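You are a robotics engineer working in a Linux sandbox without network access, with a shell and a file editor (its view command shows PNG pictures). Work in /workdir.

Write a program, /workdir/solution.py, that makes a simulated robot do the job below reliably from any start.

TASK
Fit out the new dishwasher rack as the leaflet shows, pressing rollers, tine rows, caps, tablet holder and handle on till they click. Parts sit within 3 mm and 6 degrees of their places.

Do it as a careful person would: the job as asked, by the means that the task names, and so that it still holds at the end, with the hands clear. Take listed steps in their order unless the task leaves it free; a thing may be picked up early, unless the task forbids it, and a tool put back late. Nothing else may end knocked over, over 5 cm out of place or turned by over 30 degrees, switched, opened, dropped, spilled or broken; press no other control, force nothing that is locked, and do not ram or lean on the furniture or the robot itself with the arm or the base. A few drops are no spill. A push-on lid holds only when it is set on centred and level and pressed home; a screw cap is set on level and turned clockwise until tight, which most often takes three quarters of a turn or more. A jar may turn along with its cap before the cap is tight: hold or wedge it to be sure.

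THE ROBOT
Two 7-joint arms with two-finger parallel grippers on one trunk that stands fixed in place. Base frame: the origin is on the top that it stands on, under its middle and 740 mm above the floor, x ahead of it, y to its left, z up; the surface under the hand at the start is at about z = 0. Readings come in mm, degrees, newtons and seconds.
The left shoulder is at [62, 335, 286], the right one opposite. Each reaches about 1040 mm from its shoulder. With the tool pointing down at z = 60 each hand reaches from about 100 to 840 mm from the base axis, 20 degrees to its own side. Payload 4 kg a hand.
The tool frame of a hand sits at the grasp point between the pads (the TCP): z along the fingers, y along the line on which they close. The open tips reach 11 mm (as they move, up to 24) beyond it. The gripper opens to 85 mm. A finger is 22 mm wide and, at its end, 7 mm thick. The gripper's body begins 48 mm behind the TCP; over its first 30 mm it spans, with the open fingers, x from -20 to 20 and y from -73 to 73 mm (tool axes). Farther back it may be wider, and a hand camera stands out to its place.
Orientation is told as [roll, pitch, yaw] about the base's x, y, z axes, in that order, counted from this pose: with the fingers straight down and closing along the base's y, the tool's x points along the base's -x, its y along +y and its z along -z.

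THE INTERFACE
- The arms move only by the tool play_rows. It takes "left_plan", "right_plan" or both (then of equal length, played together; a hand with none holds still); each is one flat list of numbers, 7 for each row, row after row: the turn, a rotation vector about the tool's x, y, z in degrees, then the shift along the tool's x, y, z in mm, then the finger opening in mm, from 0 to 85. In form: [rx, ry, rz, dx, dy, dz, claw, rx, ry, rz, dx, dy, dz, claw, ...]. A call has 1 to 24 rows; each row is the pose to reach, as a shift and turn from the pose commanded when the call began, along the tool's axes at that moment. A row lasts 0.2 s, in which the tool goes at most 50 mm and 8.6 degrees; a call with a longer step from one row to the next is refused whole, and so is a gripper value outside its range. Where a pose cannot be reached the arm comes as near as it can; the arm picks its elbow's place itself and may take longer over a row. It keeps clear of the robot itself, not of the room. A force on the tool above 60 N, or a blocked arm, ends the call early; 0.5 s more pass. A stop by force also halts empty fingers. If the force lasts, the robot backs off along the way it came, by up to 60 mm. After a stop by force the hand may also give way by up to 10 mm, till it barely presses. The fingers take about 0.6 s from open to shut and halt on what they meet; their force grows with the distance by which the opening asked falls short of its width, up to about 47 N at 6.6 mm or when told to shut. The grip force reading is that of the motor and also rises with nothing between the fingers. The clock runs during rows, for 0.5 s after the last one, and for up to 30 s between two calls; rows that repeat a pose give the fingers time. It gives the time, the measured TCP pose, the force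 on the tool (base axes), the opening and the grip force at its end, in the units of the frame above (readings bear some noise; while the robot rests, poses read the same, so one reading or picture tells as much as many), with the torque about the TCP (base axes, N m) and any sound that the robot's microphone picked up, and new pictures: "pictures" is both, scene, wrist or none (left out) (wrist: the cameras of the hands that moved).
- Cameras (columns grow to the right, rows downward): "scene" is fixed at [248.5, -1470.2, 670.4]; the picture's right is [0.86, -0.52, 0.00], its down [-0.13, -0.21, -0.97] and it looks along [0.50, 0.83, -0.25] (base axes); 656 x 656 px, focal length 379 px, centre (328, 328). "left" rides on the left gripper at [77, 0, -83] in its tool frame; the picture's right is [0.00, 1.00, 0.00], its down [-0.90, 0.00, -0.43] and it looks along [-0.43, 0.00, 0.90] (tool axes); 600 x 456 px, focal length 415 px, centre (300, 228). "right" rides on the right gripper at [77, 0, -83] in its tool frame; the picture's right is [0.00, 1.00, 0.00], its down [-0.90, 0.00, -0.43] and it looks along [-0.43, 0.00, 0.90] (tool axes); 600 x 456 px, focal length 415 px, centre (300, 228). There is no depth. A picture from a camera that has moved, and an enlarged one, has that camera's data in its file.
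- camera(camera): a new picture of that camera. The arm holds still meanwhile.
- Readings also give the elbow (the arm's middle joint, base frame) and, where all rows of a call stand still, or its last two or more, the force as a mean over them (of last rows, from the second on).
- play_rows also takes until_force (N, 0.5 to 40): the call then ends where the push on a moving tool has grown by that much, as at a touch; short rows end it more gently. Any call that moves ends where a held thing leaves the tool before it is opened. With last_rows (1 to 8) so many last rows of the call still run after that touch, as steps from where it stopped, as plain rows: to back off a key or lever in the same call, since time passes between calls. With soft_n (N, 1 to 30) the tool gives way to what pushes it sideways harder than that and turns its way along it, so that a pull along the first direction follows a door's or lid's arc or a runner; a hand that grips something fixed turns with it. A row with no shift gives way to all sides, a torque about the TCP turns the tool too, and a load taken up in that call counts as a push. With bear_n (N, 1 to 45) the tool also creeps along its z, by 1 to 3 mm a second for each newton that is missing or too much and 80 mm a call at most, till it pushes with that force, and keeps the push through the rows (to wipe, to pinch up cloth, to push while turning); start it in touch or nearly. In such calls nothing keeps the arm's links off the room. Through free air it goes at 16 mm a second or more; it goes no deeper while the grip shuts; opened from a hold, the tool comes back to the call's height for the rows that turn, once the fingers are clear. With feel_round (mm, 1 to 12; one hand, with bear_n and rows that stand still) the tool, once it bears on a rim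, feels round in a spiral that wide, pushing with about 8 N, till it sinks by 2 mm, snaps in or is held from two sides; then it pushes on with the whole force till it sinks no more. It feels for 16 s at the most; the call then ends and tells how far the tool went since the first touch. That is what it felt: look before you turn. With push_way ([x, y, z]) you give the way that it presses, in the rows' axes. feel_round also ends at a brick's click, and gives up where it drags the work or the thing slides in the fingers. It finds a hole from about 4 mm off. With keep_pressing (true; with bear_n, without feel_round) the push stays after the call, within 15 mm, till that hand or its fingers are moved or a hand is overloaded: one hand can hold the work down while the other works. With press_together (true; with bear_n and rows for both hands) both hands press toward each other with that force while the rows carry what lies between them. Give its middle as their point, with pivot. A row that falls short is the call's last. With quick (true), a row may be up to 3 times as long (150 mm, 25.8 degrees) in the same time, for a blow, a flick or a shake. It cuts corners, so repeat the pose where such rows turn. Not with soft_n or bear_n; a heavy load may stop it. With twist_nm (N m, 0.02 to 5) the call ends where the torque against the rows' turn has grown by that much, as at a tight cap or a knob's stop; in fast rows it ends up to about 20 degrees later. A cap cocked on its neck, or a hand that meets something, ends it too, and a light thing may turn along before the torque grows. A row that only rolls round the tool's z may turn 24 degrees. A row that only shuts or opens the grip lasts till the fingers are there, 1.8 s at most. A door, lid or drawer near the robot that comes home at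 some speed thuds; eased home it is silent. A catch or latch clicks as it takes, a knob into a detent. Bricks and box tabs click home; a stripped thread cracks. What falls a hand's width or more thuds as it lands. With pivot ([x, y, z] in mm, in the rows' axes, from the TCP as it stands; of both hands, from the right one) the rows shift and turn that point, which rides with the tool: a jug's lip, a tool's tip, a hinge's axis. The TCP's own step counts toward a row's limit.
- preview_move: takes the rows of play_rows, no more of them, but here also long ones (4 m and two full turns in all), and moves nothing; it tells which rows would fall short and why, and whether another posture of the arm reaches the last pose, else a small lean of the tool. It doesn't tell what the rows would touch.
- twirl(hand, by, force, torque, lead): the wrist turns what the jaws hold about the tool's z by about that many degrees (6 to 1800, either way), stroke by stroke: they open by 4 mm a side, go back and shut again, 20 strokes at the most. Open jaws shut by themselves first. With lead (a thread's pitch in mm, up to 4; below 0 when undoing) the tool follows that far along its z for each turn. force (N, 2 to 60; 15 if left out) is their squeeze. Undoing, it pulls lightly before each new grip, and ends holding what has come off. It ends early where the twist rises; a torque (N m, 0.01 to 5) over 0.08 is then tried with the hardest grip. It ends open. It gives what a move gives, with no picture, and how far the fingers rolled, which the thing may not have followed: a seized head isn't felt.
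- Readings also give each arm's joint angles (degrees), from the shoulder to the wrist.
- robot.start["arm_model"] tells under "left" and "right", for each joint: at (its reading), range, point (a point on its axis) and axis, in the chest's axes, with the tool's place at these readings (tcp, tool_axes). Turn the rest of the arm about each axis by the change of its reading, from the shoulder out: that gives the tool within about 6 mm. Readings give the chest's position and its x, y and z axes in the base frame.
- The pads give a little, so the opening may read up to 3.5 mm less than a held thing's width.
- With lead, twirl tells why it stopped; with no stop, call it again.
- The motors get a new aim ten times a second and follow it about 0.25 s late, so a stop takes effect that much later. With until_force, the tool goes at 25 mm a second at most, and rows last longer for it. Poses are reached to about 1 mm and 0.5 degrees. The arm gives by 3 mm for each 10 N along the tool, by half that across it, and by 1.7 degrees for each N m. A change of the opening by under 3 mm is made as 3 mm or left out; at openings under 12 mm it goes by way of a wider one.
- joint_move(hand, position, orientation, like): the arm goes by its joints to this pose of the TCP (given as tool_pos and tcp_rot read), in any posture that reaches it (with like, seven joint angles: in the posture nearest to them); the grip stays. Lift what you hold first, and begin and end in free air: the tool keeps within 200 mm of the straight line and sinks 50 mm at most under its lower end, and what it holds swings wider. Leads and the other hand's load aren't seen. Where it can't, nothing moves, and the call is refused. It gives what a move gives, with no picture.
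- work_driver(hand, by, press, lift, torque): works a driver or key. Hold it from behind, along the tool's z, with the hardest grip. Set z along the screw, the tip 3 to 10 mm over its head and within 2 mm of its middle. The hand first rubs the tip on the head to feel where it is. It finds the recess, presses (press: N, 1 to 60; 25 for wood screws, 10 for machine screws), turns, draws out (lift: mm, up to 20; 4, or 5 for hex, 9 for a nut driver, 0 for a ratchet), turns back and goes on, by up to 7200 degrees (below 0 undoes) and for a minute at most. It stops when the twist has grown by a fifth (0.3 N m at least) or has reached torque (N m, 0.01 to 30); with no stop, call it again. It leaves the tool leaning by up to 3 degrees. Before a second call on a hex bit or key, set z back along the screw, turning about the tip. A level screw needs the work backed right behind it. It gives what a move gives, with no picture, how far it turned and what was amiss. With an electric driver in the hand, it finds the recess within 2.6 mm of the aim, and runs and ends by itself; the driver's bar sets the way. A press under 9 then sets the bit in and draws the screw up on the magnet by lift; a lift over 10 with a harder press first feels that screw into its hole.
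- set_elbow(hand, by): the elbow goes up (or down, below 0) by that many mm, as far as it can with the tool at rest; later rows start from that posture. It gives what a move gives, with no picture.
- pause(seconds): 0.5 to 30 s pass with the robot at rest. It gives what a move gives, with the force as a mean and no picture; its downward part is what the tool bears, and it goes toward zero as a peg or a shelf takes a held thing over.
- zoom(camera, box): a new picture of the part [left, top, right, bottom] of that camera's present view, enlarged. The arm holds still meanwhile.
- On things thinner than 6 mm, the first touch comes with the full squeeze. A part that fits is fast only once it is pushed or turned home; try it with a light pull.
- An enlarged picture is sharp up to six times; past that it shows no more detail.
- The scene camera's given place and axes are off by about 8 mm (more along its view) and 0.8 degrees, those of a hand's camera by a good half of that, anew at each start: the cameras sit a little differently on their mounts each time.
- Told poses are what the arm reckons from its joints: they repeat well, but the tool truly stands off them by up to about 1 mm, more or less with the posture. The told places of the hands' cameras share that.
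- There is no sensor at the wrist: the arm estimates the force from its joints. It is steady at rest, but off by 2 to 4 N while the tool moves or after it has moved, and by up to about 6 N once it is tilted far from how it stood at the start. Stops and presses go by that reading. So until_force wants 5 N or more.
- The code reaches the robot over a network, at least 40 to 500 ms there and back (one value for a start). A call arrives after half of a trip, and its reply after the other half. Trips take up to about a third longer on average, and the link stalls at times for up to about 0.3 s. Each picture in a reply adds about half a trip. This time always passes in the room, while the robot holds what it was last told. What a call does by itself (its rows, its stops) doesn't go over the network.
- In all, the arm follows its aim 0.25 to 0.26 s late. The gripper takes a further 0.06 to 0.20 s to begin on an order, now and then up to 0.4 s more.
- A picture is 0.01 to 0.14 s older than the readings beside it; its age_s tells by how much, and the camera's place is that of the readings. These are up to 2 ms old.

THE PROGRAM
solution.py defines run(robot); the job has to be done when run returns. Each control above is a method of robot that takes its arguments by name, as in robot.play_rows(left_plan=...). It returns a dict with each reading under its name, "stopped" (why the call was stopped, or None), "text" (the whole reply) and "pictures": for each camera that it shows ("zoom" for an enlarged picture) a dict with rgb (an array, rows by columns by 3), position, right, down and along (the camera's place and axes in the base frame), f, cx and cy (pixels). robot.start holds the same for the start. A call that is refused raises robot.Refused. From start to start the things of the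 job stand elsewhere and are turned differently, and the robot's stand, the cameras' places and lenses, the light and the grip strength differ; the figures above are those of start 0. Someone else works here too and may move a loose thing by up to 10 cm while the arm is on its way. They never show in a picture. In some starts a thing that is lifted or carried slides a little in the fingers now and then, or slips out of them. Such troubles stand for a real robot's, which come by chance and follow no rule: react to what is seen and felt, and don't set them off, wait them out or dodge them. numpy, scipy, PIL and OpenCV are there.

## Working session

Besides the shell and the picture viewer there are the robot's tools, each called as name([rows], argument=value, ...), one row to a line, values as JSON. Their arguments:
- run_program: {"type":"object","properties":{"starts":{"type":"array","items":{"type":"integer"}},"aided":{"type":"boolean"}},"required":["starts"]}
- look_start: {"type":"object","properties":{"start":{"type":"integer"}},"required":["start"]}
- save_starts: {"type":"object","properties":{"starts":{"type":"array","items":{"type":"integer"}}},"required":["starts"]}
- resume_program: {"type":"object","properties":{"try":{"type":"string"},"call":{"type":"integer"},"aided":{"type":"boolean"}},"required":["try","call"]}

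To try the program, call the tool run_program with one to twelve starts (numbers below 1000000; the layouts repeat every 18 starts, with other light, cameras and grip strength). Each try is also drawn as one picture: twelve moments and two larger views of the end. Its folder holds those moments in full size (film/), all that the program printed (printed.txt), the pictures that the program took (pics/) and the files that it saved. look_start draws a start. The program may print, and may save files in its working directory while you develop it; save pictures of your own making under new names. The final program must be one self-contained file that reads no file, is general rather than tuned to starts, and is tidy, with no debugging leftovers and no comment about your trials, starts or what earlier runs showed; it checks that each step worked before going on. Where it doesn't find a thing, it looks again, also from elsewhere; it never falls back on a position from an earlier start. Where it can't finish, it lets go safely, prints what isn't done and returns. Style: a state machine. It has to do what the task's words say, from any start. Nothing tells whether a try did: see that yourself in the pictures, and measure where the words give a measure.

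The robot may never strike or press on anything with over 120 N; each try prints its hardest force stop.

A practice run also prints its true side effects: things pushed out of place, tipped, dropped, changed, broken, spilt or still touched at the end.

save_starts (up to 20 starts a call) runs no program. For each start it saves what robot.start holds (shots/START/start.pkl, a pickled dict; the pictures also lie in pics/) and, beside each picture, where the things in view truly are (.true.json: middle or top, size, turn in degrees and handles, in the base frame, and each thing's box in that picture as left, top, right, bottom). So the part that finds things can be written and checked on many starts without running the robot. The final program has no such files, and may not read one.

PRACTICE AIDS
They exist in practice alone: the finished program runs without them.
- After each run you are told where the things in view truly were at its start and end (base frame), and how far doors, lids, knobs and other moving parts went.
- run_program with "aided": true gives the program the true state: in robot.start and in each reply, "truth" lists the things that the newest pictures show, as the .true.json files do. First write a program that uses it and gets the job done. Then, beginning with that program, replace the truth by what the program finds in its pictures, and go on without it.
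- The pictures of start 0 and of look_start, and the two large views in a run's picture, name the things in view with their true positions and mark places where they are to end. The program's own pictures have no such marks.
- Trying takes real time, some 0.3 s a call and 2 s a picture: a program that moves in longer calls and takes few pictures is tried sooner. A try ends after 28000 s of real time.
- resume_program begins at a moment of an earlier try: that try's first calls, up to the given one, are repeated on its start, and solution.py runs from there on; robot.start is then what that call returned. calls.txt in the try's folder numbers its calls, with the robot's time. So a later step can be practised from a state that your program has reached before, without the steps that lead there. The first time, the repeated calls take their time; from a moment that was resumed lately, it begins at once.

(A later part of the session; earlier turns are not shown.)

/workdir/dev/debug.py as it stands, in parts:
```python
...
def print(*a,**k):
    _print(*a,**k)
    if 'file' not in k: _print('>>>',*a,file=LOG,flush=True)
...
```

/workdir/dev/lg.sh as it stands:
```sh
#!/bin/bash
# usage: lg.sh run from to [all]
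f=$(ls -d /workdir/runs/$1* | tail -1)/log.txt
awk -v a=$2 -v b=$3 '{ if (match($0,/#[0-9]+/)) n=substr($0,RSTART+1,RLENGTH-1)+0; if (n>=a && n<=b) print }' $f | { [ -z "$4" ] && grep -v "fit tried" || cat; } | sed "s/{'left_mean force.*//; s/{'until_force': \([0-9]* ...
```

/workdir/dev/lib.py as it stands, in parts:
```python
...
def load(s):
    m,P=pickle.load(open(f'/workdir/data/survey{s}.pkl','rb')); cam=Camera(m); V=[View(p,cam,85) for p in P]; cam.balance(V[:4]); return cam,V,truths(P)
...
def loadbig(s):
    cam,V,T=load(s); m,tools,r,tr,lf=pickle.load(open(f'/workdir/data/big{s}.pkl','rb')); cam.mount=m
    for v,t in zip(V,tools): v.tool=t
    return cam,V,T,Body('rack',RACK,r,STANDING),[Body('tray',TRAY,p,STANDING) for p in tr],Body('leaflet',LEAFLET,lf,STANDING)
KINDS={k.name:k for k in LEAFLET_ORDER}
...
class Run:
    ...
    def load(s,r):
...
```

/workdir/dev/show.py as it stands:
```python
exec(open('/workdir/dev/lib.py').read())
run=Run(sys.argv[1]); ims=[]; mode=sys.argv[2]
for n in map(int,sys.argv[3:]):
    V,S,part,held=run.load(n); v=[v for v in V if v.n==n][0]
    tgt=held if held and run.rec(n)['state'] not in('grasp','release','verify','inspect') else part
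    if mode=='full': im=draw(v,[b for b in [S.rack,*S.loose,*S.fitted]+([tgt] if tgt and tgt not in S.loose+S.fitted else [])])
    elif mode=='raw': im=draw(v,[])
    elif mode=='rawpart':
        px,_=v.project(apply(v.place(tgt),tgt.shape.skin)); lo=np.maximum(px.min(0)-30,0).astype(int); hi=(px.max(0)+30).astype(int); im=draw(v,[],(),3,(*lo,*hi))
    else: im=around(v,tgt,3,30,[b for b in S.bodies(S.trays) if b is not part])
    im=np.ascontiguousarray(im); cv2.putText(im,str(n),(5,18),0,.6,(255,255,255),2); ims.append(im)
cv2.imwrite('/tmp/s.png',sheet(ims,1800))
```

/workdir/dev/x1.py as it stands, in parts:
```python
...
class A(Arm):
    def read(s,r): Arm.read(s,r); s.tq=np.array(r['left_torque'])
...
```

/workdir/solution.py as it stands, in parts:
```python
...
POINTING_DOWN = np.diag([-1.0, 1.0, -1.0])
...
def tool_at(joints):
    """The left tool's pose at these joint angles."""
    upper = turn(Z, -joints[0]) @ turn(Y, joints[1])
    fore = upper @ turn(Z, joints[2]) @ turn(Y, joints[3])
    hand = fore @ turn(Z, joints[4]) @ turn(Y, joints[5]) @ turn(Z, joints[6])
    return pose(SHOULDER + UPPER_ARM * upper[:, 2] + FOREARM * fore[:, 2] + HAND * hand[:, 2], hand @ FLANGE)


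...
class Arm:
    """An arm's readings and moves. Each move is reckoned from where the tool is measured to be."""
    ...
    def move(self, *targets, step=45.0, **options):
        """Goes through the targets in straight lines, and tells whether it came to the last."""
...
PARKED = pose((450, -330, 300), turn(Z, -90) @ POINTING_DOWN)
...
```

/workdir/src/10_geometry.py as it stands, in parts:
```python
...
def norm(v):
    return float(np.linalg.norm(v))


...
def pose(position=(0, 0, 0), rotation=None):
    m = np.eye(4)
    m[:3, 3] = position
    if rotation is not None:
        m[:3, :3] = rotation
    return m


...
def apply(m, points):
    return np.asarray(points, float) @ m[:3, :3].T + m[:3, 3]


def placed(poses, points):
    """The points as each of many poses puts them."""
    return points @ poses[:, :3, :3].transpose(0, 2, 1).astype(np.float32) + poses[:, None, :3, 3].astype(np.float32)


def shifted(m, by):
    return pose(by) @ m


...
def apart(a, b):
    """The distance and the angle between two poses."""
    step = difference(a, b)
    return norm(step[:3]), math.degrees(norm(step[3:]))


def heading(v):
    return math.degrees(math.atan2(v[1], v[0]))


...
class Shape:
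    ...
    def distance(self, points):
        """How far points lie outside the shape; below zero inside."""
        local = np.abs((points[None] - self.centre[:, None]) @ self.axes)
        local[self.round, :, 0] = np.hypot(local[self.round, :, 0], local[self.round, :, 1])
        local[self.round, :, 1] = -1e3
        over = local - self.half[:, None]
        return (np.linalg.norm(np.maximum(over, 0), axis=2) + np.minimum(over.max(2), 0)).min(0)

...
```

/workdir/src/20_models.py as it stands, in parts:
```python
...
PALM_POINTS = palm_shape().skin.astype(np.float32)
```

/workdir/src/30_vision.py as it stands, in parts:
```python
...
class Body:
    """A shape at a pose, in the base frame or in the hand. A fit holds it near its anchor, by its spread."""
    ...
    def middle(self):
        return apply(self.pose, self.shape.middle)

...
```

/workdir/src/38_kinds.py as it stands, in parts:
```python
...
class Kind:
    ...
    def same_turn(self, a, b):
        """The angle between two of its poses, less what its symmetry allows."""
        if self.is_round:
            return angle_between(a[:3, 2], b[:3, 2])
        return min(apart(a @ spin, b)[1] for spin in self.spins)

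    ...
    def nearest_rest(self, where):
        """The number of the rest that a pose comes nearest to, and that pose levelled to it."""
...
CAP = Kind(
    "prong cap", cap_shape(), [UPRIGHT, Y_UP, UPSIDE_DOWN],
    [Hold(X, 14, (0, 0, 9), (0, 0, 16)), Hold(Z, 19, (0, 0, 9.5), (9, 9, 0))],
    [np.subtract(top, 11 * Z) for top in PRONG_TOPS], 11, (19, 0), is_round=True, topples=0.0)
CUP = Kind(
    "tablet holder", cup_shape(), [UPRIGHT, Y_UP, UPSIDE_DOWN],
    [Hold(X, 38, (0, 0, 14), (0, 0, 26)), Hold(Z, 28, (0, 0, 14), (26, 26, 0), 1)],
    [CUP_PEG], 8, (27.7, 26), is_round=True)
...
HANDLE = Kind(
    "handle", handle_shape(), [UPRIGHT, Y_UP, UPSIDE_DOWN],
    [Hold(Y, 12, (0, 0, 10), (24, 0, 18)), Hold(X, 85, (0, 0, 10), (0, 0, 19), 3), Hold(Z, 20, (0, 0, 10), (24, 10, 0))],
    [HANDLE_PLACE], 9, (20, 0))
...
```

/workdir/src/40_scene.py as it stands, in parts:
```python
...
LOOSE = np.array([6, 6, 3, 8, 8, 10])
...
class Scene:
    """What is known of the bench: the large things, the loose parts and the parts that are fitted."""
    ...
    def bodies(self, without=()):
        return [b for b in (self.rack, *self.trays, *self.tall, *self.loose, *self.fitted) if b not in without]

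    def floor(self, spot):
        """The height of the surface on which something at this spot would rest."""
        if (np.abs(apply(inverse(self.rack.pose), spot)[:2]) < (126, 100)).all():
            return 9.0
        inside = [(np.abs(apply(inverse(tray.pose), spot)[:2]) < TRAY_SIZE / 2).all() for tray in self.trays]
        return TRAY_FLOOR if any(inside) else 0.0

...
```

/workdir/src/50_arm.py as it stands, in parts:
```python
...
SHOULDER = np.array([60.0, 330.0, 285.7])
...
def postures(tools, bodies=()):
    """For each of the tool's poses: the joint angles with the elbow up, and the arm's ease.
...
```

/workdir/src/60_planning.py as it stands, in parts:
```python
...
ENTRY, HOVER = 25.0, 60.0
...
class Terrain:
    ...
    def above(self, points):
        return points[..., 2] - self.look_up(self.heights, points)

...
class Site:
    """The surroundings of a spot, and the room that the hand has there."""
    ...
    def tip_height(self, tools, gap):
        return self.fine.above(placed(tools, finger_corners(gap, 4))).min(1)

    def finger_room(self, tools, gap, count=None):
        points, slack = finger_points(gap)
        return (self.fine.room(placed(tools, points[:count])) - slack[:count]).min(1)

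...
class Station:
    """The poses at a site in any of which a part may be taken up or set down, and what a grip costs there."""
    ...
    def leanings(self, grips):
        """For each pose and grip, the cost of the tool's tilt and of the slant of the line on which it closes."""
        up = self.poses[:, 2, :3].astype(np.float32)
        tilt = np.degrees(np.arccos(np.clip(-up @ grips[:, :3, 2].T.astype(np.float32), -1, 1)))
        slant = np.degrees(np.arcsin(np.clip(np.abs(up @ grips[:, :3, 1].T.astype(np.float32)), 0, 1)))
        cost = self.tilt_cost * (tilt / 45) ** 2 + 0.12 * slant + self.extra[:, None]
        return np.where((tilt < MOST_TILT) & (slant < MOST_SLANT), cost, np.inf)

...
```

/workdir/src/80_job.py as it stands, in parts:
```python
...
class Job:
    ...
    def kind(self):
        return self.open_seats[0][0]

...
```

```bash
cd /workdir && python3 dev/show.py 018_start7 full 128 130 142 && dev/lg.sh 018_start7 80 110 | grep -v "LINK" | cut -c1-170; grep -A0 "#13[468] " runs/018_start7/log.txt | cut -c150-600
```

```text
 #80 play n=7 p[661.5 573.8 141.2] F[-1.2 -2.9 -2.4] w85.2/0 
 #81 camera
 #82 play n=23 p[624.8 506.9 142.7] F[ 1.5 -1.4 -3.5] w85.2/0 
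 #83 camera
 fit level cutlery holder sup 0.81 n268 d[ 0.2 0.2 -0.2 0.1 -0.1 -0. ] at[663.1 529.1 34.3] 
 fit level cutlery holder sup 0.84 n268 d[-0.4 -0.4 0. 0.1 -0.1 0.1] at[662.7 528.6 35. ] 
 truth cutlery holder [-0.3 -0.4 0. ] 0 mine 0 [4.0, 66.0]
== prepare #83 t=191 cpu=15
 plan S0.0 h0 0u/0>0u/0 g64,64 part-in-tool [ 0. 0. 19.8] pick [662.6 528.5 67.9] place [503.3 488.8 73.8]
== grasp #83 t=191 cpu=16
 #84 play n=24 p[638.2 546.2 112.8] F[-0.9 -0.9 -2. ] w85.2/0 
 #85 play n=14 p[663. 528.6 128.5] F[-1.8 -0.8 -3.7] w85.2/0 
 #86 camera
 fit grasp cutlery holder sup 0.97 n94 d[ 0.2 0. -0.5 -0.2 -0. 0.1] at[662.8 528.7 34.5] 
 #87 play n=1 p[663. 528.6 128.9] F[-2. -0.9 -3.6] w64.4/0 
 #88 play u7 n=9 p[662.7 528.2 92.1] F[ 0.2 -0.7 -1.3] w64.4/0 
 #89 play u7 n=8 p[662. 529.5 67.7] F[-0.7 -1.9 -0.5] w64.4/0 
 #90 play n=2 p[663.2 529. 66.9] F[-0.3 -1.9 -0.7] w64.4/0 
 #91 play n=2 p[663.3 529.1 67. ] F[-0.3 -1.6 -0.4] w64.4/0 
 #92 play n=1 p[662.8 528.7 68.1] F[ 0.1 -1.1 -0.7] w56.0/18 
 #93 play u15 n=4 p[662.5 528.7 82.6] F[-1.7 -2. -4.6] w56.0/18 
== carry #93 t=214 cpu=16
 #94 play n=8 p[503. 488.2 171.5] F[-0.1 -0.9 -3.2] w56.0/18 
 #95 camera
 fit held cutlery holder sup 0.90 n86 d[-0.1 0.1 1.2 -0. 0.3 -0. ] at[-0.2 0. 34.1] 
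 fit held cutlery holder sup 0.91 n85 d[-0.2 0. 1.6 0. 0.3 -0. ] at[-0.4 0. 34.4] 
 fit follow_rack rack sup 0.93 n745 d[-1.7 1. -0.2 -0. 0.1 -1.1] at[457. 400.6 43.8] 
== align #95 t=217 cpu=16
 #96 play u7 n=18 p[503.1 489.5 90.9] F[ 0.1 -1.9 -1.7] w56.0/18 
 #97 camera
 fit held cutlery holder sup 0.95 n87 d[ 0. 0.1 1.2 -0.1 0.5 -0.1] at[-0.2 0.1 34.1] 
 fit held cutlery holder sup 0.79 n97 d[-1. 0.5 2.9 -0.4 2. -0.1] at[-2.1 0.2 35.7] 
 fit follow_rack rack sup 0.88 n398 d[-0.1 -0.1 -0.4 -0.1 0.1 -0. ] at[457. 400.6 43.6] 
== insert #97 t=222 cpu=16
 #98 play n=3 p[503.2 489.5 86. ] F[-0.6 -1.5 -1.8] w56.0/18 
 #99 play n=2 p[503.3 489.6 85.8] F[-0.6 -1.4 -1.7] w56.0/18 
 #100 play n=2 p[503. 489.3 85.6] F[-0.2 -0.9 -2.3] w56.0/18 
 #101 play u7 n=11 p[503.4 488.7 74.2] F[0.7 0.2 0.2] w56.0/19 TOUCH row 11
 off goal [ 0.5 -0.7 -0.2 -0.1 -0.2 -0.1]
== press #101 t=229 cpu=16
 #102 play n=2 p[503.5 488.8 74.2] F[0.7 0.4 0.1] w56.0/18 
 #103 play n=1 p[503.5 488.7 74.1] F[ 0.7 0.1 -0.1] w64.4/0 
 #104 play n=5 p[503.3 488.6 99.6] F[-0.3 -1.6 -3.7] w64.4/0 
 #105 play n=3 p[503.5 488.5 133.7] F[ 0. -1.7 -4.5] w64.4/0 
 #106 play n=1 p[503.5 488.8 133.7] F[ 0.1 -1.7 -4.6] w85.2/0 
== verify #106 t=236 cpu=16
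 #107 play n=10 p[552.4 501.2 141.3] F[-0.7 -2.7 -1.9] w85.2/0 
 #108 camera
 #109 play n=24 p[506.3 488.3 143.3] F[ 2. -1.3 -3.6] w85.2/0 
 #110 play n=11 p[479.4 452.9 145.3] F[-0.5 -0.9 -3.4] w85.2/0 
] F[ 3.3 -3.8  4.7] w15.6/33 {'the left tool went since the first touch': [-4.1, 0.9, -6.4]}

6. ] F[-0.1 -1.2 -1.3] w16.0/34 {'stopped': 'stopped in row 2 (left hand): it sank and bears again, or is held from two sides; the commanded pose is now the measured one', 'the left tool went since the first touch': [13.6, 2.5, -14.0]}

1] F[0.  0.2 7. ] w16.0/35 {'the left tool went since the first touch': [-0.7, -1.0, -3.7]}
```

View /tmp/s.png

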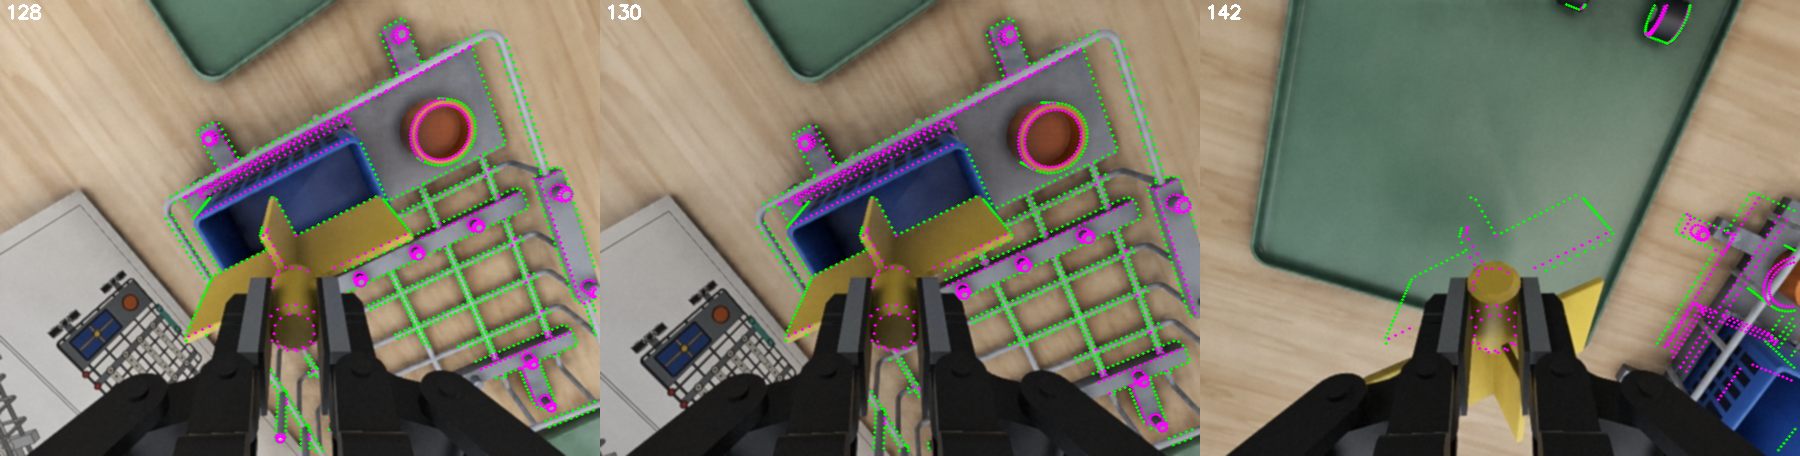

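```bash
cd /workdir && dev/lg.sh 018_start7 150 215 | grep -v "LINK\|play n=\|fit level\|camera$" | cut -c1-170 | head -70; tail -15 runs/018_start7/printed.txt
```

```text
 #152 play u7 n=6 p[626.4 526.6 122.7] F[-0.2 0.3 -0.5] w85.2/0 
 truth cutlery divider [-0.1 -0.5 -0.2] 90 mine 90 [-16.0, 67.0]
== prepare #153 t=377 cpu=23
 plan r1:8.0 h1 0d/0>0u/0 g24,24 part-in-tool [ 0. -0. 7.5] pick [704.3 559.5 33.3] place [693.6 533.6 33.3]
== grasp #153 t=377 cpu=26
 #155 play u7 n=6 p[704.3 559.2 92.7] F[ 0.1 -2.4 0.1] w85.2/0 
 fit grasp cutlery divider sup 0.93 n122 d[ 0.1 -0.2 -0.3 -0.5 0.2 0. ] at[677.1 565.4 25.5] 
 #158 play u7 n=9 p[704.5 560.1 57.7] F[-1.9 -1. 0.4] w24.1/0 
 #159 play u7 n=8 p[705. 559.2 33.2] F[-0.9 -2.9 0. ] w24.1/0 
 #163 play u15 n=4 p[703.8 559.5 47.5] F[-0.1 -0.9 -1.4] w15.6/36 
== carry #163 t=400 cpu=26
 #165 play u7 n=5 p[693.6 534. 117.5] F[ 0.9 -0.5 -0.9] w15.6/36 
 fit held cutlery divider sup 0.73 n8 d[ 0.7 0.1 0.1 0. -0.4 -0.1] at[-27.3 0. 7.8] 
 fit held cutlery divider sup 0.75 n9 d[ 0.2 0.5 1.6 1.4 2.9 -0.3] at[-27.9 0.3 7. ] 
== set_down #166 t=406 cpu=26
 #167 play u7 n=17 p[693.6 534.1 40.1] F[ 0.3 -1.8 -0.6] w15.6/36 
 #168 play u7 n=5 p[693.3 534.1 33.9] F[ 0.3 -1.1 -1. ] w15.6/36 
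== inspect #172 t=418 cpu=26
 #177 play u7 n=6 p[662.9 614.9 118.2] F[-1.1 -0.9 -0.1] w84.8/0 
 truth cutlery divider [-0.4 -0.8 -0.6] 90 mine 90 [-16.0, 67.0]
== prepare #178 t=429 cpu=27
 plan S3.0 h1 60u/0>30d/0 g24,24 part-in-tool [ 2.5 -0. 22.5] pick [693.6 512.5 34.4] place [512. 491.5 102.4]
== grasp #178 t=429 cpu=27
 #180 play u7 n=7 p[693. 512.6 94.4] F[-2.3 -0.4 0.2] w84.8/0 
 fit grasp cutlery divider sup 0.92 n123 d[-0.3 1. 0.2 0. 0.7 0.3] at[693.5 562.3 25.5] 
 #183 play u7 n=9 p[694. 513.8 59.3] F[-1.9 1. -2.9] w24.4/0 
 #184 play u7 n=8 p[693.7 513.7 34.6] F[ 0.8 0.8 -1.6] w24.4/0 
 #186 play u15 n=4 p[694. 513.3 49.7] F[-2. 0.4 -5.3] w16.0/36 
== carry #186 t=447 cpu=27
 #188 play u7 n=5 p[512. 491.5 186.1] F[ 0. -0.8 -1.3] w16.0/37 
 fit held cutlery divider sup 0.95 n103 d[ 0. 0.4 0. -0.4 0.1 -0.1] at[16.5 0.2 46.8] 
 fit held cutlery divider sup 0.94 n103 d[ 0. 0.4 0.1 -0.4 0.1 -0.1] at[16.5 0.2 46.8] 
 fit follow_rack rack sup 0.35 n643 d[ 1.2 -4.1 0.1 -0. 0.1 -1.2] at[458.1 396.8 44.1] 
== find_rack_again #189 t=454 cpu=28
== lose #190 t=458 cpu=28
>>> cutlery divider: it slipped out
== look_round #194 t=463 cpu=28
== choose #198 t=469 cpu=28
== inspect #198 t=469 cpu=28
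 #204 play u7 n=2 p[410.5 353.7 127.4] F[-0.8 -2.2 -1.5] w84.8/0 
 truth cutlery divider [-0.7 -0.5 0.5] 108 mine 108 [-25.0, 78.0]
== prepare #205 t=487 cpu=29
>>> cutlery divider: no way to take it was found
 plan S3.0 h1 60u/0>30d/0 g24,24 part-in-tool [ 2.5 -0. 22.5] pick [693.6 512.5 34.4] place [512. 491.5 102.4]
== choose #205 t=487 cpu=30
== inspect #205 t=487 cpu=30
 #210 play u7 n=2 p[410.3 352. 126.1] F[-0.2 -1.7 -2. ] w84.8/0 
 fit update tine row sup 0.68 n231 d[ 0.4 0.4 0.3 -0.1 -0.1 -0.1] at[333. 26.2 29.9] 
 truth cutlery divider [-0.5 -0.5 0.5] 108 mine 108 [-25.0, 78.0]
== prepare #211 t=504 cpu=30
>>> cutlery divider: no way to take it was found
 plan S3.0 h1 60u/0>30d/0 g24,24 part-in-tool [ 2.5 -0. 22.5] pick [693.6 512.5 34.4] place [512. 491.5 102.4]
== choose #211 t=504 cpu=31
== inspect #211 t=504 cpu=31
cutlery divider: no way to take it was found
cutlery divider: no way to take it was found
cutlery divider: no way to take it was found
cutlery divider: no way to take it was found
cutlery divider: no way to take it was found
cutlery divider: no way to take it was found
cutlery divider: no way to take it was found
cutlery divider: no way to take it was found
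cutlery divider: no way to take it was found
cutlery divider: no way to take it was found
cutlery divider: no way to take it was found
cutlery divider: no way to take it was found
cutlery divider: no way to take it was found
stopping: too many setbacks
not fitted: cutlery divider, handle
```

```bash
cd /workdir && grep -c "slipped out" runs/*/log.txt 2>/dev/null | grep -v ":0"; grep -h "camera$" runs/018_start7/log.txt | tr -d ' #camera' | tr '\n' ' '; python3 dev/show.py 018_start7 full 189 201 205; dev/lg.sh 018_start7 186 192 | cut -c1-150 | grep -v LINK
```

```text
runs/015_start0/log.txt:1
runs/018_start7/log.txt:1
3 5 7 9 11 14 16 18 21 25 28 38 40 81 83 86 95 97 108 111 114 116 118 128 130 142 150 153 156 166 174 178 181 189 196 198 201 205 208 211 214 218 220 224 227 231 234 237 240 244 246 250 253 256 259 262 265 268 271 274 277 280 283 286 289 293 296 299 302 305 308 311 314 317  #186 play u15 n=4 p[694. 513.3 49.7] F[-2. 0.4 -5.3] w16.0/36 
== carry #186 t=447 cpu=27
 #187 play n=21 p[512.2 492. 201.8] F[ 1.2 -2.1 -1.8] w16.0/37 
 #188 play u7 n=5 p[512. 491.5 186.1] F[ 0. -0.8 -1.3] w16.0/37 
 #189 camera
 fit held cutlery divider sup 0.95 n103 d[ 0. 0.4 0. -0.4 0.1 -0.1] at[16.5 0.2 46.8] 
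 fit held cutlery divider sup 0.94 n103 d[ 0. 0.4 0.1 -0.4 0.1 -0.1] at[16.5 0.2 46.8] 
 fit follow_rack rack sup 0.35 n643 d[ 1.2 -4.1 0.1 -0. 0.1 -1.2] at[458.1 396.8 44.1] 
== find_rack_again #189 t=454 cpu=28
 #190 play n=12 p[430. 294.6 307.6] F[ 0.8 1. -3.6] w6.4/0 {'stopped': 'stopped in row 12 (left hand): the held thing left the tool; the commanded pos
== lose #190 t=458 cpu=28
 #191 play n=1 p[430.2 294.3 307.7] F[ 0.2 1. -3.3] w6.4/0 
 #192 play n=5 p[433.7 291. 332.2] F[-1. 1.8 -3.7] w6.4/0 
```

View /tmp/s.png

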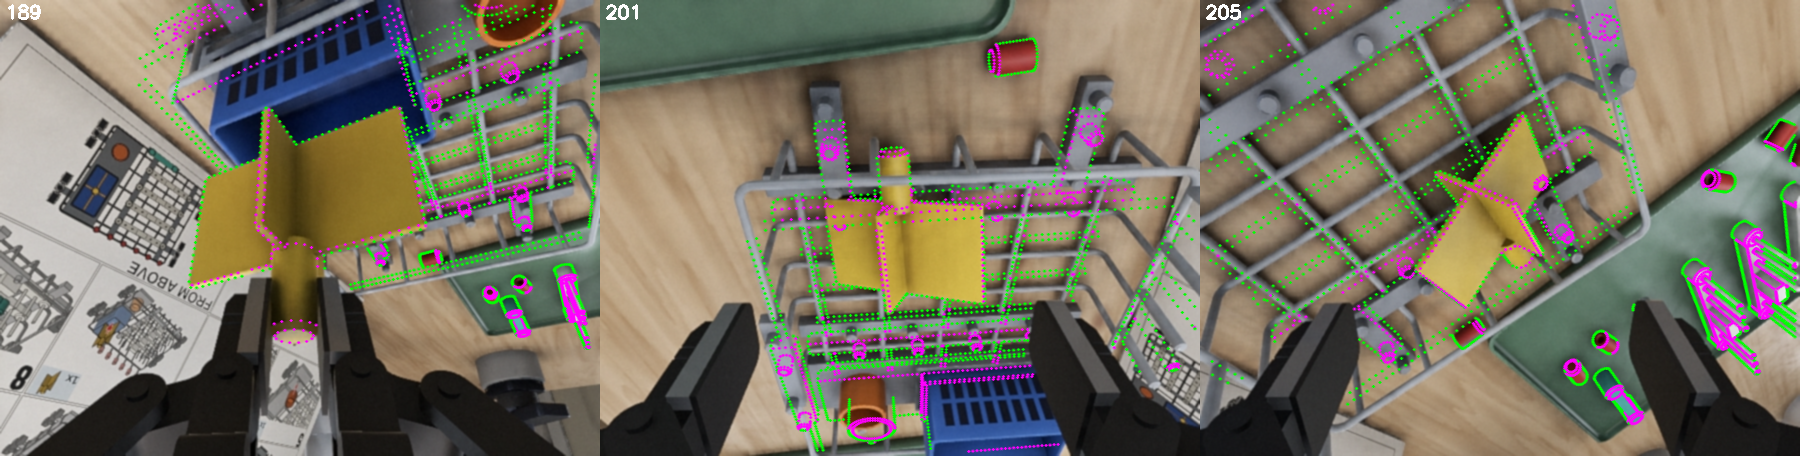

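```bash
cd /workdir && cat > dev/p2.py <<'E'
exec(open('/workdir/dev/lib.py').read())
np.set_printoptions(precision=1,suppress=True,linewidth=200)
def scene(s):
    cam,V,T,rack,trays,leaf=loadbig(s); S=Scene(rack,trays,leaf)
    for n,p in pickle.load(open(f'/workdir/data/parts{s}.pkl','rb')):
        k=KINDS[n]; b=Body(k,k.shape,p,LOOSE)
        r,lev=k.nearest_rest(p)
        if k is CUP: lev=pose(b.middle()-k.shape.middle)
        if apart(lev,p)[1]<9 or k in (CAP,CUP,HANDLE) or k.same_turn(lev,p)<9:
            b.pose=shifted(lev,Z*(S.floor(b.middle())-apply(lev,k.shape.skin)[:,2].min()))
        S.loose.append(b)
    return S
def why(kind,st):
    grips,own,holds=kind.grips
    L=st.leanings(grips); i,j=np.nonzero(np.isfinite(L))
    sel=np.random.default_rng(0).permutation(len(i))[:4000]; i,j=i[sel],j[sel]
    out=[]
    for h in sorted(set(holds[j])):
        m=holds[j]==h; t=st.poses[i[m]]@grips[j[m]]; H=kind.holds[h]; s=st.site
        a=np.minimum(s.tip_height(t,H.shut),s.tip_height(t,H.gap))>1
        f=s.finger_room(t,H.gap)>.9
        e0=np.minimum(postures(t)[1],postures(pose(HOVER*Z)@t)[1])>3
        e1=postures(t,s.bodies)[1]>3
        p=s.coarse.above(placed(t,PALM_POINTS)).min(1)>4
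        out.append('h%d n%d tip%d fing%d reach%d link%d palm%d | tf%d tfr%d tfrp%d all%d'%(h,len(t),a.sum(),f.sum(),e0.sum(),e1.sum(),p.sum(),(a&f).sum(),(a&f&e0).sum(),(a&f&e0&p).sum(),(a&f&e0&e1&p).sum()))
    return out
if __name__=='__main__':
  for s in map(int,sys.argv[2:]):
    S=scene(s); k=KINDS[[n for n in KINDS if sys.argv[1] in n][0]]
    print('start',s,'rack',S.rack.pose[:3,3],heading(S.rack.pose[:3,0]),'leaf',S.tall[-1].pose[:3,3],heading(S.tall[-1].pose[:3,0]))
    for b in [b for b in S.loose if b.kind is k]:
        st=Station(Site(S.bodies([b]),b.middle()),b.pose@k.spins); w=why(k,st)
        tot=sum(int(x.split('all')[1]) for x in w)
        print('  part',b.middle(),'rest',k.nearest_rest(b.pose)[0],'all',tot, w if tot<30 else '')
    for seat in k.seats:
        p=S.rack.pose@seat
        st=Station(Site(S.bodies(),p[:3,3]),p@k.spins); w=why(k,st)
        tot=sum(int(x.split('all')[1]) for x in w)
        print('  seat',p[:3,3],'all',tot, w if tot<30 else '')
E
python3 dev/p2.py roller 3 5 11 13 16 17
```

```text
start 3 rack [462.4 387.3  -0. ] 45.070976916664236 leaf [319.9 517.7   0.1] 60.166092975070285
  part [800.5 709.1   8.4] rest 1 all 0 ['h1 n2122 tip405 fing1691 reach587 link0 palm1412 | tf392 tfr79 tfrp41 all0', 'h2 n74 tip29 fing74 reach0 link0 palm72 | tf29 tfr0 tfrp0 all0', 'h3 n701 tip143 fing199 reach105 link0 palm618 | tf127 tfr22 tfrp16 all0', 'h4 n989 tip149 fing385 reach0 link0 palm880 | tf132 tfr0 tfrp0 all0', 'h5 n114 tip26 fing68 reach0 link0 palm107 | tf23 tfr0 tfrp0 all0']
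  part [842.1 488.7  20.5] rest 0 all 183 
  part [764.4 411.   20.5] rest 0 all 1159 
  part [803.1 449.9  20.5] rest 0 all 340 
  seat [401.8 233.1   2.9] all 228 
  seat [308.4 326.3   2.9] all 10 ['h0 n2125 tip0 fing0 reach574 link574 palm777 | tf0 tfr0 tfrp0 all0', 'h1 n1809 tip522 fing678 reach489 link435 palm686 | tf379 tfr7 tfrp0 all0', 'h2 n66 tip52 fing43 reach19 link17 palm57 | tf43 tfr10 tfrp10 all10']
  seat [616.5 448.3   3. ] all 210 
  seat [523.  541.5   3. ] all 115 
start 5 rack [500.9 370.7  -0.1] -59.762200552620186 leaf [334.9 514.2  -0. ] 46.96693906012733
  part [826.8 497.4  20.5] rest 0 all 286 
  part [786.6 459.7  20.5] rest 0 all 719 
  part [746.9 421.8  20.5] rest 0 all 974 
  part [896.8 537.1  12.4] rest 1 all 0 ['h1 n2122 tip29 fing144 reach656 link656 palm1552 | tf29 tfr0 tfrp0 all0', 'h2 n74 tip33 fing9 reach0 link0 palm72 | tf9 tfr0 tfrp0 all0', 'h3 n701 tip60 fing72 reach105 link105 palm611 | tf41 tfr0 tfrp0 all0', 'h4 n989 tip121 fing183 reach0 link0 palm896 | tf118 tfr0 tfrp0 all0', 'h5 n114 tip25 fing16 reach0 link0 palm108 | tf13 tfr0 tfrp0 all0']
  seat [367.3 468.8   3.1] all 92 
  seat [481.4 535.2   3. ] all 181 
  seat [520.4 206.1   2.9] all 356 
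  seat [634.5 272.6   2.8] all 313 
start 11 rack [533.4 327.8   0.2] 142.2713491436155 leaf [356.3 493.4   0.1] 46.0500275455603
  part [990.5 563.    8.4] rest 1 all 11 ['h1 n2122 tip424 fing2122 reach262 link262 palm1702 | tf424 tfr29 tfrp11 all11', 'h2 n74 tip29 fing74 reach0 link0 palm72 | tf29 tfr0 tfrp0 all0', 'h3 n701 tip201 fing701 reach0 link0 palm637 | tf201 tfr0 tfrp0 all0', 'h4 n989 tip278 fing989 reach0 link0 palm896 | tf278 tfr0 tfrp0 all0', 'h5 n114 tip37 fing114 reach0 link0 palm107 | tf37 tfr0 tfrp0 all0']
  part [817.7 473.8  20.5] rest 0 all 340 
  part [775.7 438.9  20.5] rest 0 all 732 
  part [733.3 403.8  20.5] rest 0 all 1166 
  seat [694. 287.   3.] all 181 
  seat [613.2 182.6   3. ] all 131 
  seat [453.6 473.1   3.3] all 195 
  seat [372.8 368.7   3.3] all 153 
start 13 rack [501.  354.9   0. ] 45.43905247030427 leaf [362.2 479.3   0.1] 56.58663491786008
  part [791.2 458.7  20.5] rest 0 all 127 
  part [752.3 419.8  20.5] rest 0 all 218 
  part [830.4 497.2  20.5] rest 0 all 0 ['h0 n2125 tip2016 fing2125 reach597 link0 palm1590 | tf2016 tfr551 tfrp123 all0', 'h1 n1809 tip876 fing1608 reach676 link0 palm1308 | tf855 tfr271 tfrp174 all0', 'h2 n66 tip66 fing66 reach7 link0 palm66 | tf66 tfr7 tfrp7 all0']
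  part [766.8 709.1  15.4] rest 0 all 0 ['h0 n2038 tip1206 fing1321 reach331 link0 palm1599 | tf1158 tfr167 tfrp25 all0', 'h1 n1891 tip11 fing1889 reach501 link0 palm1575 | tf11 tfr0 tfrp0 all0', 'h2 n71 tip71 fing71 reach4 link0 palm70 | tf71 tfr4 tfrp4 all0']
  seat [441.3 200.3   3.1] all 245 
  seat [347.3 292.9   3.1] all 100 
  seat [654.6 416.9   3. ] all 69 
  seat [560.6 509.5   3. ] all 124 
start 16 rack [495.9 359.3   0. ] -133.9025954581748 leaf [350.2 517.6  -0.1] 48.241240000751326
  part [827.2 690.8   8.4] rest 1 all 19 ['h1 n2122 tip424 fing1817 reach549 link567 palm1308 | tf424 tfr74 tfrp19 all19', 'h2 n74 tip29 fing74 reach0 link0 palm72 | tf29 tfr0 tfrp0 all0', 'h3 n701 tip154 fing364 reach87 link0 palm613 | tf145 tfr20 tfrp14 all0', 'h4 n989 tip247 fing582 reach0 link0 palm874 | tf239 tfr0 tfrp0 all0', 'h5 n114 tip37 fing90 reach0 link0 palm107 | tf37 tfr0 tfrp0 all0']
  part [841.2 488.4  20.5] rest 0 all 235 
  part [763.4 410.8  20.5] rest 0 all 952 
  part [802.2 449.6  20.5] rest 0 all 589 
  seat [553.7 514.6   3.2] all 159 
  seat [648.8 423.1   3.1] all 181 
  seat [342.9 295.6   2.9] all 84 
  seat [438.  204.1   2.8] all 259 
start 17 rack [509.5 333.3   0. ] 124.03532504023575 leaf [345.6 483.4  -0. ] 51.71968767226735
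  part [765.4 758.    8.4] rest 1 all 0 ['h1 n2122 tip424 fing2055 reach686 link0 palm1787 | tf424 tfr96 tfrp82 all0', 'h2 n74 tip29 fing73 reach9 link0 palm72 | tf29 tfr0 tfrp0 all0', 'h3 n701 tip201 fing693 reach31 link0 palm637 | tf201 tfr10 tfrp10 all0', 'h4 n989 tip278 fing962 reach0 link0 palm823 | tf278 tfr0 tfrp0 all0', 'h5 n114 tip37 fing113 reach12 link0 palm102 | tf37 tfr4 tfrp0 all0']
  part [806.5 489.2  20.5] rest 0 all 234 
  part [766.3 451.7  20.5] rest 0 all 372 
  part [726.4 414.4  20.5] rest 0 all 1172 
  seat [649.3 244.3   3. ] all 261 
  seat [539.9 170.4   3.1] all 291 
  seat [479.2 496.2   2.9] all 219 
  seat [369.8 422.3   3. ] all 112 
```

```bash
cd /workdir && ls runs/018_start7; grep -il "leaflet" runs/*/*.txt | head; grep -h LINK runs/01[5-8]*/log.txt | awk '{print $2}' | sort -n | head -20 | tr '\n' ' '; python3 - <<'E'
import pickle,numpy as np
s=pickle.load(open('/workdir/shots/0/start.pkl','rb'))
m=s['arm_model']['left']
print(m)
E
```

```text
calls.txt
film
film.png
log.txt
pics
printed.txt
rec.pkl
solution.py
67 67 67 67 67 67 67 67 67 67 67 68 68 68 68 69 69 70 75 75 {'at': [25.17, 12.81, 60.57, 90.02, -11.19, 83.68, -143.98], 'range': [[-175.0, 175.0], [-126.0, 126.0], [-175.0, 175.0], [2.0, 145.0], [-175.0, 175.0], [-117.0, 117.0], [-175.0, 175.0]], 'point': [[60.0, 330.0, -128.3], [62.3, 334.9, 0.0], [107.2, 320.8, 205.2], [153.0, 295.8, 409.1], [324.1, 412.5, 385.1], [409.4, 474.3, 373.5], [409.6, 474.2, 206.1]], 'axis': [[0.0, 0.0, -1.0], [0.4253, 0.905, 0.0], [0.2006, -0.0943, 0.9751], [-0.5596, 0.806, 0.1931], [0.8041, 0.5844, -0.1093], [-0.5879, 0.8089, 0.0001], [0.0006, 0.0006, -1.0]], 'slides': [False, False, False, False, False, False, False], 'tcp': [409.7, 474.3, 64.0], 'tool_axes': [[-1.0, 0.0002, -0.0006], [0.0002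, 1.0, 0.0006], [0.0006, 0.0006, -1.0]]}
```

```bash
cd /workdir && for r in 018_start0 018_start1 018_start4 018_start7; do echo $r; grep -B1 "LINK 6" runs/$r/log.txt | grep -v "^--" | cut -c1-120 | sed 's/ \+/ /g' | head -8; done; python3 - <<'E'
import cv2,numpy as np
a=cv2.imread('/workdir/start0/pics/000_scene.png')[190:480,0:240]
cv2.imwrite('/tmp/s.png',cv2.resize(a,None,fx=3,fy=3,interpolation=cv2.INTER_CUBIC))
E
ls runs/018_start7/film runs/015_start0/film
```

```text
018_start0
018_start1
 #161 play {'until_force': 7.0} n=6 p[557. 305. 105.] F[ 1.2 -0.1 0.1] w84.9/39 
 LINK 69 j[-68.7 72.2 -63. 123.8 22.3 -4.9 64.1]
 #163 play {'until_force': 7.0} n=5 p[558.3 306.4 88.4] F[ 0.9 -1. -0.2] w84.9/39 
 LINK 69 j[-67. 72. -61.1 122.4 22.3 -3.8 64. ]
 #166 play {'until_force': 7.0} n=12 p[557.4 306.1 73.6] F[ 0.2 -2.3 1.3] w84.9/39 {'stopped': "stopped in row 11 (
 LINK 68 j[-65.8 72.4 -59.1 122.2 22.7 -5. 64.2]
 #167 play n=2 p[557.5 306.1 73.5] F[-2.1 -1.4 3.3] w84.9/39 
 LINK 68 j[-65.7 72.4 -59. 122.3 22.7 -5.2 64.2]
018_start4
018_start7
runs/015_start0/film:
00_0s.png
01_28s.png
02_60s.png
03_85s.png
04_109s.png
05_138s.png
06_174s.png
07_224s.png
08_282s.png
09_359s.png
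10_449s.png
11_537s.png

runs/018_start7/film:
00_0s.png
01_31s.png
02_73s.png
03_96s.png
04_147s.png
05_183s.png
06_248s.png
07_330s.png
08_410s.png
09_511s.png
10_667s.png
11_789s.png
```

```bash
cd /workdir && python3 - <<'E'
import cv2,numpy as np
ims=[cv2.imread(f'/workdir/runs/018_start7/film/{n}.png') for n in ('05_183s','07_330s','08_410s')]
print(ims[0].shape)
cv2.imwrite('/tmp/s.png',np.hstack([cv2.resize(i,None,fx=600/i.shape[1],fy=600/i.shape[1]) for i in ims]))
E
grep -i -h "leaf\|card\|stand" runs/01[4-7]*/printed.txt | head -5 | cut -c1-200
```

```text
(400, 640, 3)
```

View /tmp/s.png

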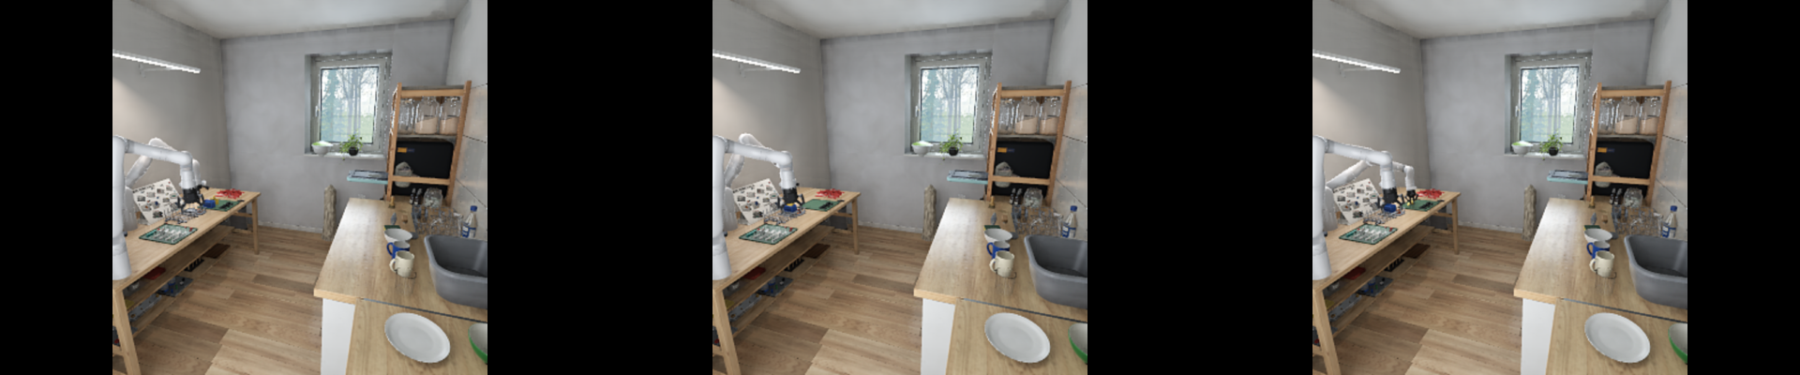

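```bash
cd /workdir && grep -h -i -o "'stopped': .\{0,110\}" runs/01[4-8]*/log.txt | sed 's/[0-9]\+/N/g' | sort | uniq -c | sort -rn | cut -c1-170; grep -n -i "blocked\|above 60\|force on the tool (" runs/01[2-8]*/log.txt | cut -c1-260 | head; cat > /tmp/a.py <<'E'
import sys; sys.argv=['x']; __name__='m'
exec(open('/workdir/dev/p2.py').read())
for s in range(18):
    S=scene(s); L=S.tall[-1]; out=[]
    for b in S.loose:
        if norm(b.middle()-SHOULDER)<650: continue
        k=b.kind; st=Station(Site(S.bodies([b]),b.middle()),b.pose@k.spins)
        grips,own,holds=k.grips; Ln=st.leanings(grips); i,j=np.nonzero(np.isfinite(Ln)); sel=np.random.default_rng(0).permutation(len(i))[:1500]; i,j=i[sel],j[sel]
        t=st.poses[i]@grips[j]; J,e=postures(t); ok=(e>3)&(st.site.coarse.above(placed(t,PALM_POINTS)).min(1)>4)
        if not ok.any(): out.append('%s:X'%k.name[:3]); continue
        J=np.radians(J[ok]); d=np.column_stack([np.sin(J[:,1])*np.cos(-J[:,0]),np.sin(J[:,1])*np.sin(-J[:,0]),np.cos(J[:,1])])
        D=np.array([L.distance(SHOULDER+r*d) for r in np.arange(0,421,15)])
        best=D.min(0).argmax()
        if D.min(0).max()<85: out.append('%s:%.0f@%d'%(k.name[:3],D.min(0).max(),15*D[:,best].argmin()))
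    print(s,'sh %.0f'%L.distance(SHOULDER[None])[0],out)
E
python3 /tmp/a.py
```

```text
    133 'stopped': "stopped in row N (left hand): the force on the tool changed by as much as was asked; the commanded pose now l
     25 'stopped': "stopped in row N (left hand): the force on the tool changed by as much as was asked; the commanded pose now 
      3 'stopped': 'stopped in row N (left hand): the arm was blocked; the commanded pose is now the measured one', 'the left for
      3 'stopped': 'stopped in row N (left hand): the arm was blocked (upper arm on something outside); the commanded pose is now
      3 'stopped': 'stopped in row N (left hand): the arm was blocked (upper arm on something outside); the commanded pose is no
      3 'stopped': 'stopped in row N (left hand): it sank and bears again, or is held from two sides; the commanded pose is now t
      2 'stopped': 'stopped in row N (left hand): the held thing left the tool; the commanded pose is now the measured one'}
      2 'stopped': 'stopped in row N (left hand): the arm was blocked (forearm on something outside); the commanded pose is now t
      2 'stopped': 'stopped (left hand): the arm was blocked; the commanded pose is now the measured one', 'the left forearm lean
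      2 'stopped': 'stopped (left hand): the arm was blocked (forearm on something outside); the commanded pose is now the measur
      1 'stopped': 'stopped in row N (left hand): the held thing left the tool; the commanded pose is now the measured one', 'he
      1 'stopped': 'stopped in row N (left hand): the force on the tool passed its limit at N N (the readings are from after the
runs/015_start0/log.txt:466:    #231 play  n=19 p[487.  268.5 101.1] F[-1.6  3.  -0.8] w85.2/0 {'stopped': 'stopped in row 19 (left hand): the arm was blocked (upper arm on something outside); the commanded pose is now the measured one', 'the left upper arm le
runs/015_start2/log.txt:230:    #109 play  n=24 p[624.6 731.9  67.1] F[-3.2  0.8 -4.9] w67.9/37 {'stopped': 'stopped in row 22 (left hand): the arm was blocked (upper arm on something outside); the commanded pose is now the measured one', 'the left upper arm l
runs/015_start2/log.txt:231:    #110 play  n=3 p[625.7 730.9  71.6] F[ 3.2 -2.1  2.9] w67.9/37 {'stopped': 'stopped in row 2 (left hand): the arm was blocked (upper arm on something outside); the commanded pose is now the measured one', 'the left upper arm lea
runs/016_start2/log.txt:391:    #213 play  n=6 p[580.5 779.2  68.9] F[-0.8 -2.2 -2.4] w85.0/0 {'stopped': 'stopped in row 6 (left hand): the arm was blocked; the commanded pose is now the measured one', 'the left forearm leant on something, up to 31 N': '', 'h
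runs/016_start2/log.txt:393:    #215 join {'hand': 'left', 'position': [567.9663790382106, 794.3982960138384, 126.58324210404334], 'orientation': [27.993622215258373, 58.456456531202335, 177.81470230520628], 'like': [-65.58248176924582, 77.85329046855193, 0.0,
runs/016_start2/log.txt:450:    #240 play  n=5 p[583.1 780.   74.8] F[-2.6 -0.6 -1.8] w85.0/0 {'stopped': 'stopped in row 5 (left hand): the arm was blocked; the commanded pose is now the measured one', 'the left forearm leant on something, up to 94 N': '', 'h
runs/016_start2/log.txt:452:    #242 join {'hand': 'left', 'position': [571.6502440952033, 789.816170163889, 133.393184261579], 'orientation': [11.262215632800975, 63.18548368474481, 151.4437803890148], 'like': [-64.77763951529212, 84.20112439672532, 0.0, 27.8
runs/016_start2/log.txt:473:    #251 play {'until_force': 7.0} n=8 p[641.1 729.   45.3] F[-1.4 -1.3 -1.3] w76.4/0 {'stopped': 'stopped in row 5 (left hand): the arm was blocked (upper arm on something outside); the commanded pose is now the measured one', 'the
runs/016_start2/log.txt:481:    #257 play  n=3 p[582.4 761.5  89. ] F[-2.1 -1.7 -1.6] w85.0/0 {'stopped': 'stopped in row 3 (left hand): the arm was blocked (forearm on something outside); the commanded pose is now the measured one', 'the left forearm leant on
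runs/016_start2/log.txt:482:    #258 join {'hand': 'left', 'position': [581.4622663430958, 779.0321907671583, 125.8604276288472], 'orientation': [10.909385908243157, 63.23241980755587, 151.1948639452393], 'like': [-63.699190837213045, 83.47377666998159, 0.0, 3
0 sh 136 []
1 sh 151 []
2 sh 132 []
3 sh 89 ['rol:70@60', 'rol:85@30', 'tab:74@45', 'cut:79@45', 'cut:85@30']
4 sh 134 []
5 sh 131 []
6 sh 128 []
7 sh 109 []
8 sh 133 []
9 sh 141 []
10 sh 109 ['rol:80@75']
11 sh 123 []
12 sh 131 []
13 sh 97 ['rol:80@60', 'rol:84@45', 'rol:75@60', 'rol:53@75', 'tab:66@75', 'cut:76@60', 'cut:83@45']
14 sh 122 []
15 sh 132 []
16 sh 135 []
17 sh 95 ['rol:65@75', 'tab:80@45', 'cut:81@45']
```

```bash
cd /workdir && sed -n 109,112p runs/015_start2/calls.txt | cut -c1-300; sed -n '230,231p' runs/015_start2/log.txt | cut -c150-600;  sed -n '466p' runs/015_start0/log.txt | cut -c150-600; sed -n '473p' runs/016_start2/log.txt | cut -c150-700; grep -n "LINK\|blocked" runs/017_start2/log.txt | head -5 | cut -c1-200; ls runs/015_start2 runs/015_start2/pics | head -20
```

```text
109 226.7 s play_rows
110 228.2 s play_rows
111 235.2 s joint_move
112 236.7 s play_rows
ething outside); the commanded pose is now the measured one', 'the left upper arm leant on something, up to 64 N': '', 'hardest press of base, trunk or arm so far': '59 N', 'stops so far': 1, 'stopped in row 22 (left hand)': 'the arm was blocked (upper arm on something outside); the commanded pose is now the measured one'}
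hing outside); the commanded pose is now the measured one', 'the left upper arm leant on something, up to 56 N': '', 'hardest press of base, trunk or arm so far': '59 N', 'stops so far': 2, 'stopped in row 2 (left hand)': 'the arm was blocked (upper arm on something outside); the commanded pose is now the measured one'}
thing outside); the commanded pose is now the measured one', 'the left upper arm leant on something, up to 24 N': '', 'stops so far': 1, 'stopped in row 19 (left hand)': 'the arm was blocked (upper arm on something outside); the commanded pose is now the measured one'}
(upper arm on something outside); the commanded pose is now the measured one', 'the left upper arm leant on something, up to 67 N': '', 'hardest press of base, trunk or arm so far': '67 N', 'stops so far': 5, 'stopped in row 5 (left hand)': 'the arm was blocked (upper arm on something outside); the commanded pose is now the measured one'}
runs/015_start2:
calls.txt
film
film.png
log.txt
pics
printed.txt
rec.pkl
solution.py

runs/015_start2/pics:
000_left.json
000_left.png
000_right.json
000_right.png
000_scene.json
000_scene.png
004_left.json
004_left.png
006_left.jsongrep: runs/017_start2/log.txt: No such file or directory
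```

```bash
cd /workdir && cat > dev/x2.py <<'E'
np.set_printoptions(precision=1,suppress=True,linewidth=200)
class A(Arm):
    def read(s,r): Arm.read(s,r); s.r=r
def run(robot):
    Arm(robot,'right').move(PARKED)
    a=A(robot,'left')
    def T(az,lean): return tool_at([-az,lean,0,24,0,130-lean-24,90])
    t=T(10,50); ang=Rotation.from_matrix(t[:3,:3]@POINTING_DOWN).as_euler('xyz',degrees=True)
    a.read(robot.joint_move(hand='left',position=t[:3,3].tolist(),orientation=ang.tolist(),like=[-10,50,0,24,0,56,90]))
    for lean in (56,62,67,72,77):
        a.move(T(12,lean),step=30.0)
        az=12; last=None
        while az<62:
            az+=1.0
            a.move(T(az,lean),step=6.0)
            hit=[k for k in a.r if 'leant' in k]
            if hit or a.stopped:
                print('HIT',lean,a.joints.tolist(),last,hit); break
            last=a.joints.tolist()
        else: print('FREE',lean,last)
        a.move(*[T(z,lean) for z in np.arange(az-3,12,-3)],step=30.0)
E
cat src/*.py dev/x2.py > solution.py
```

```text
(no output)
```

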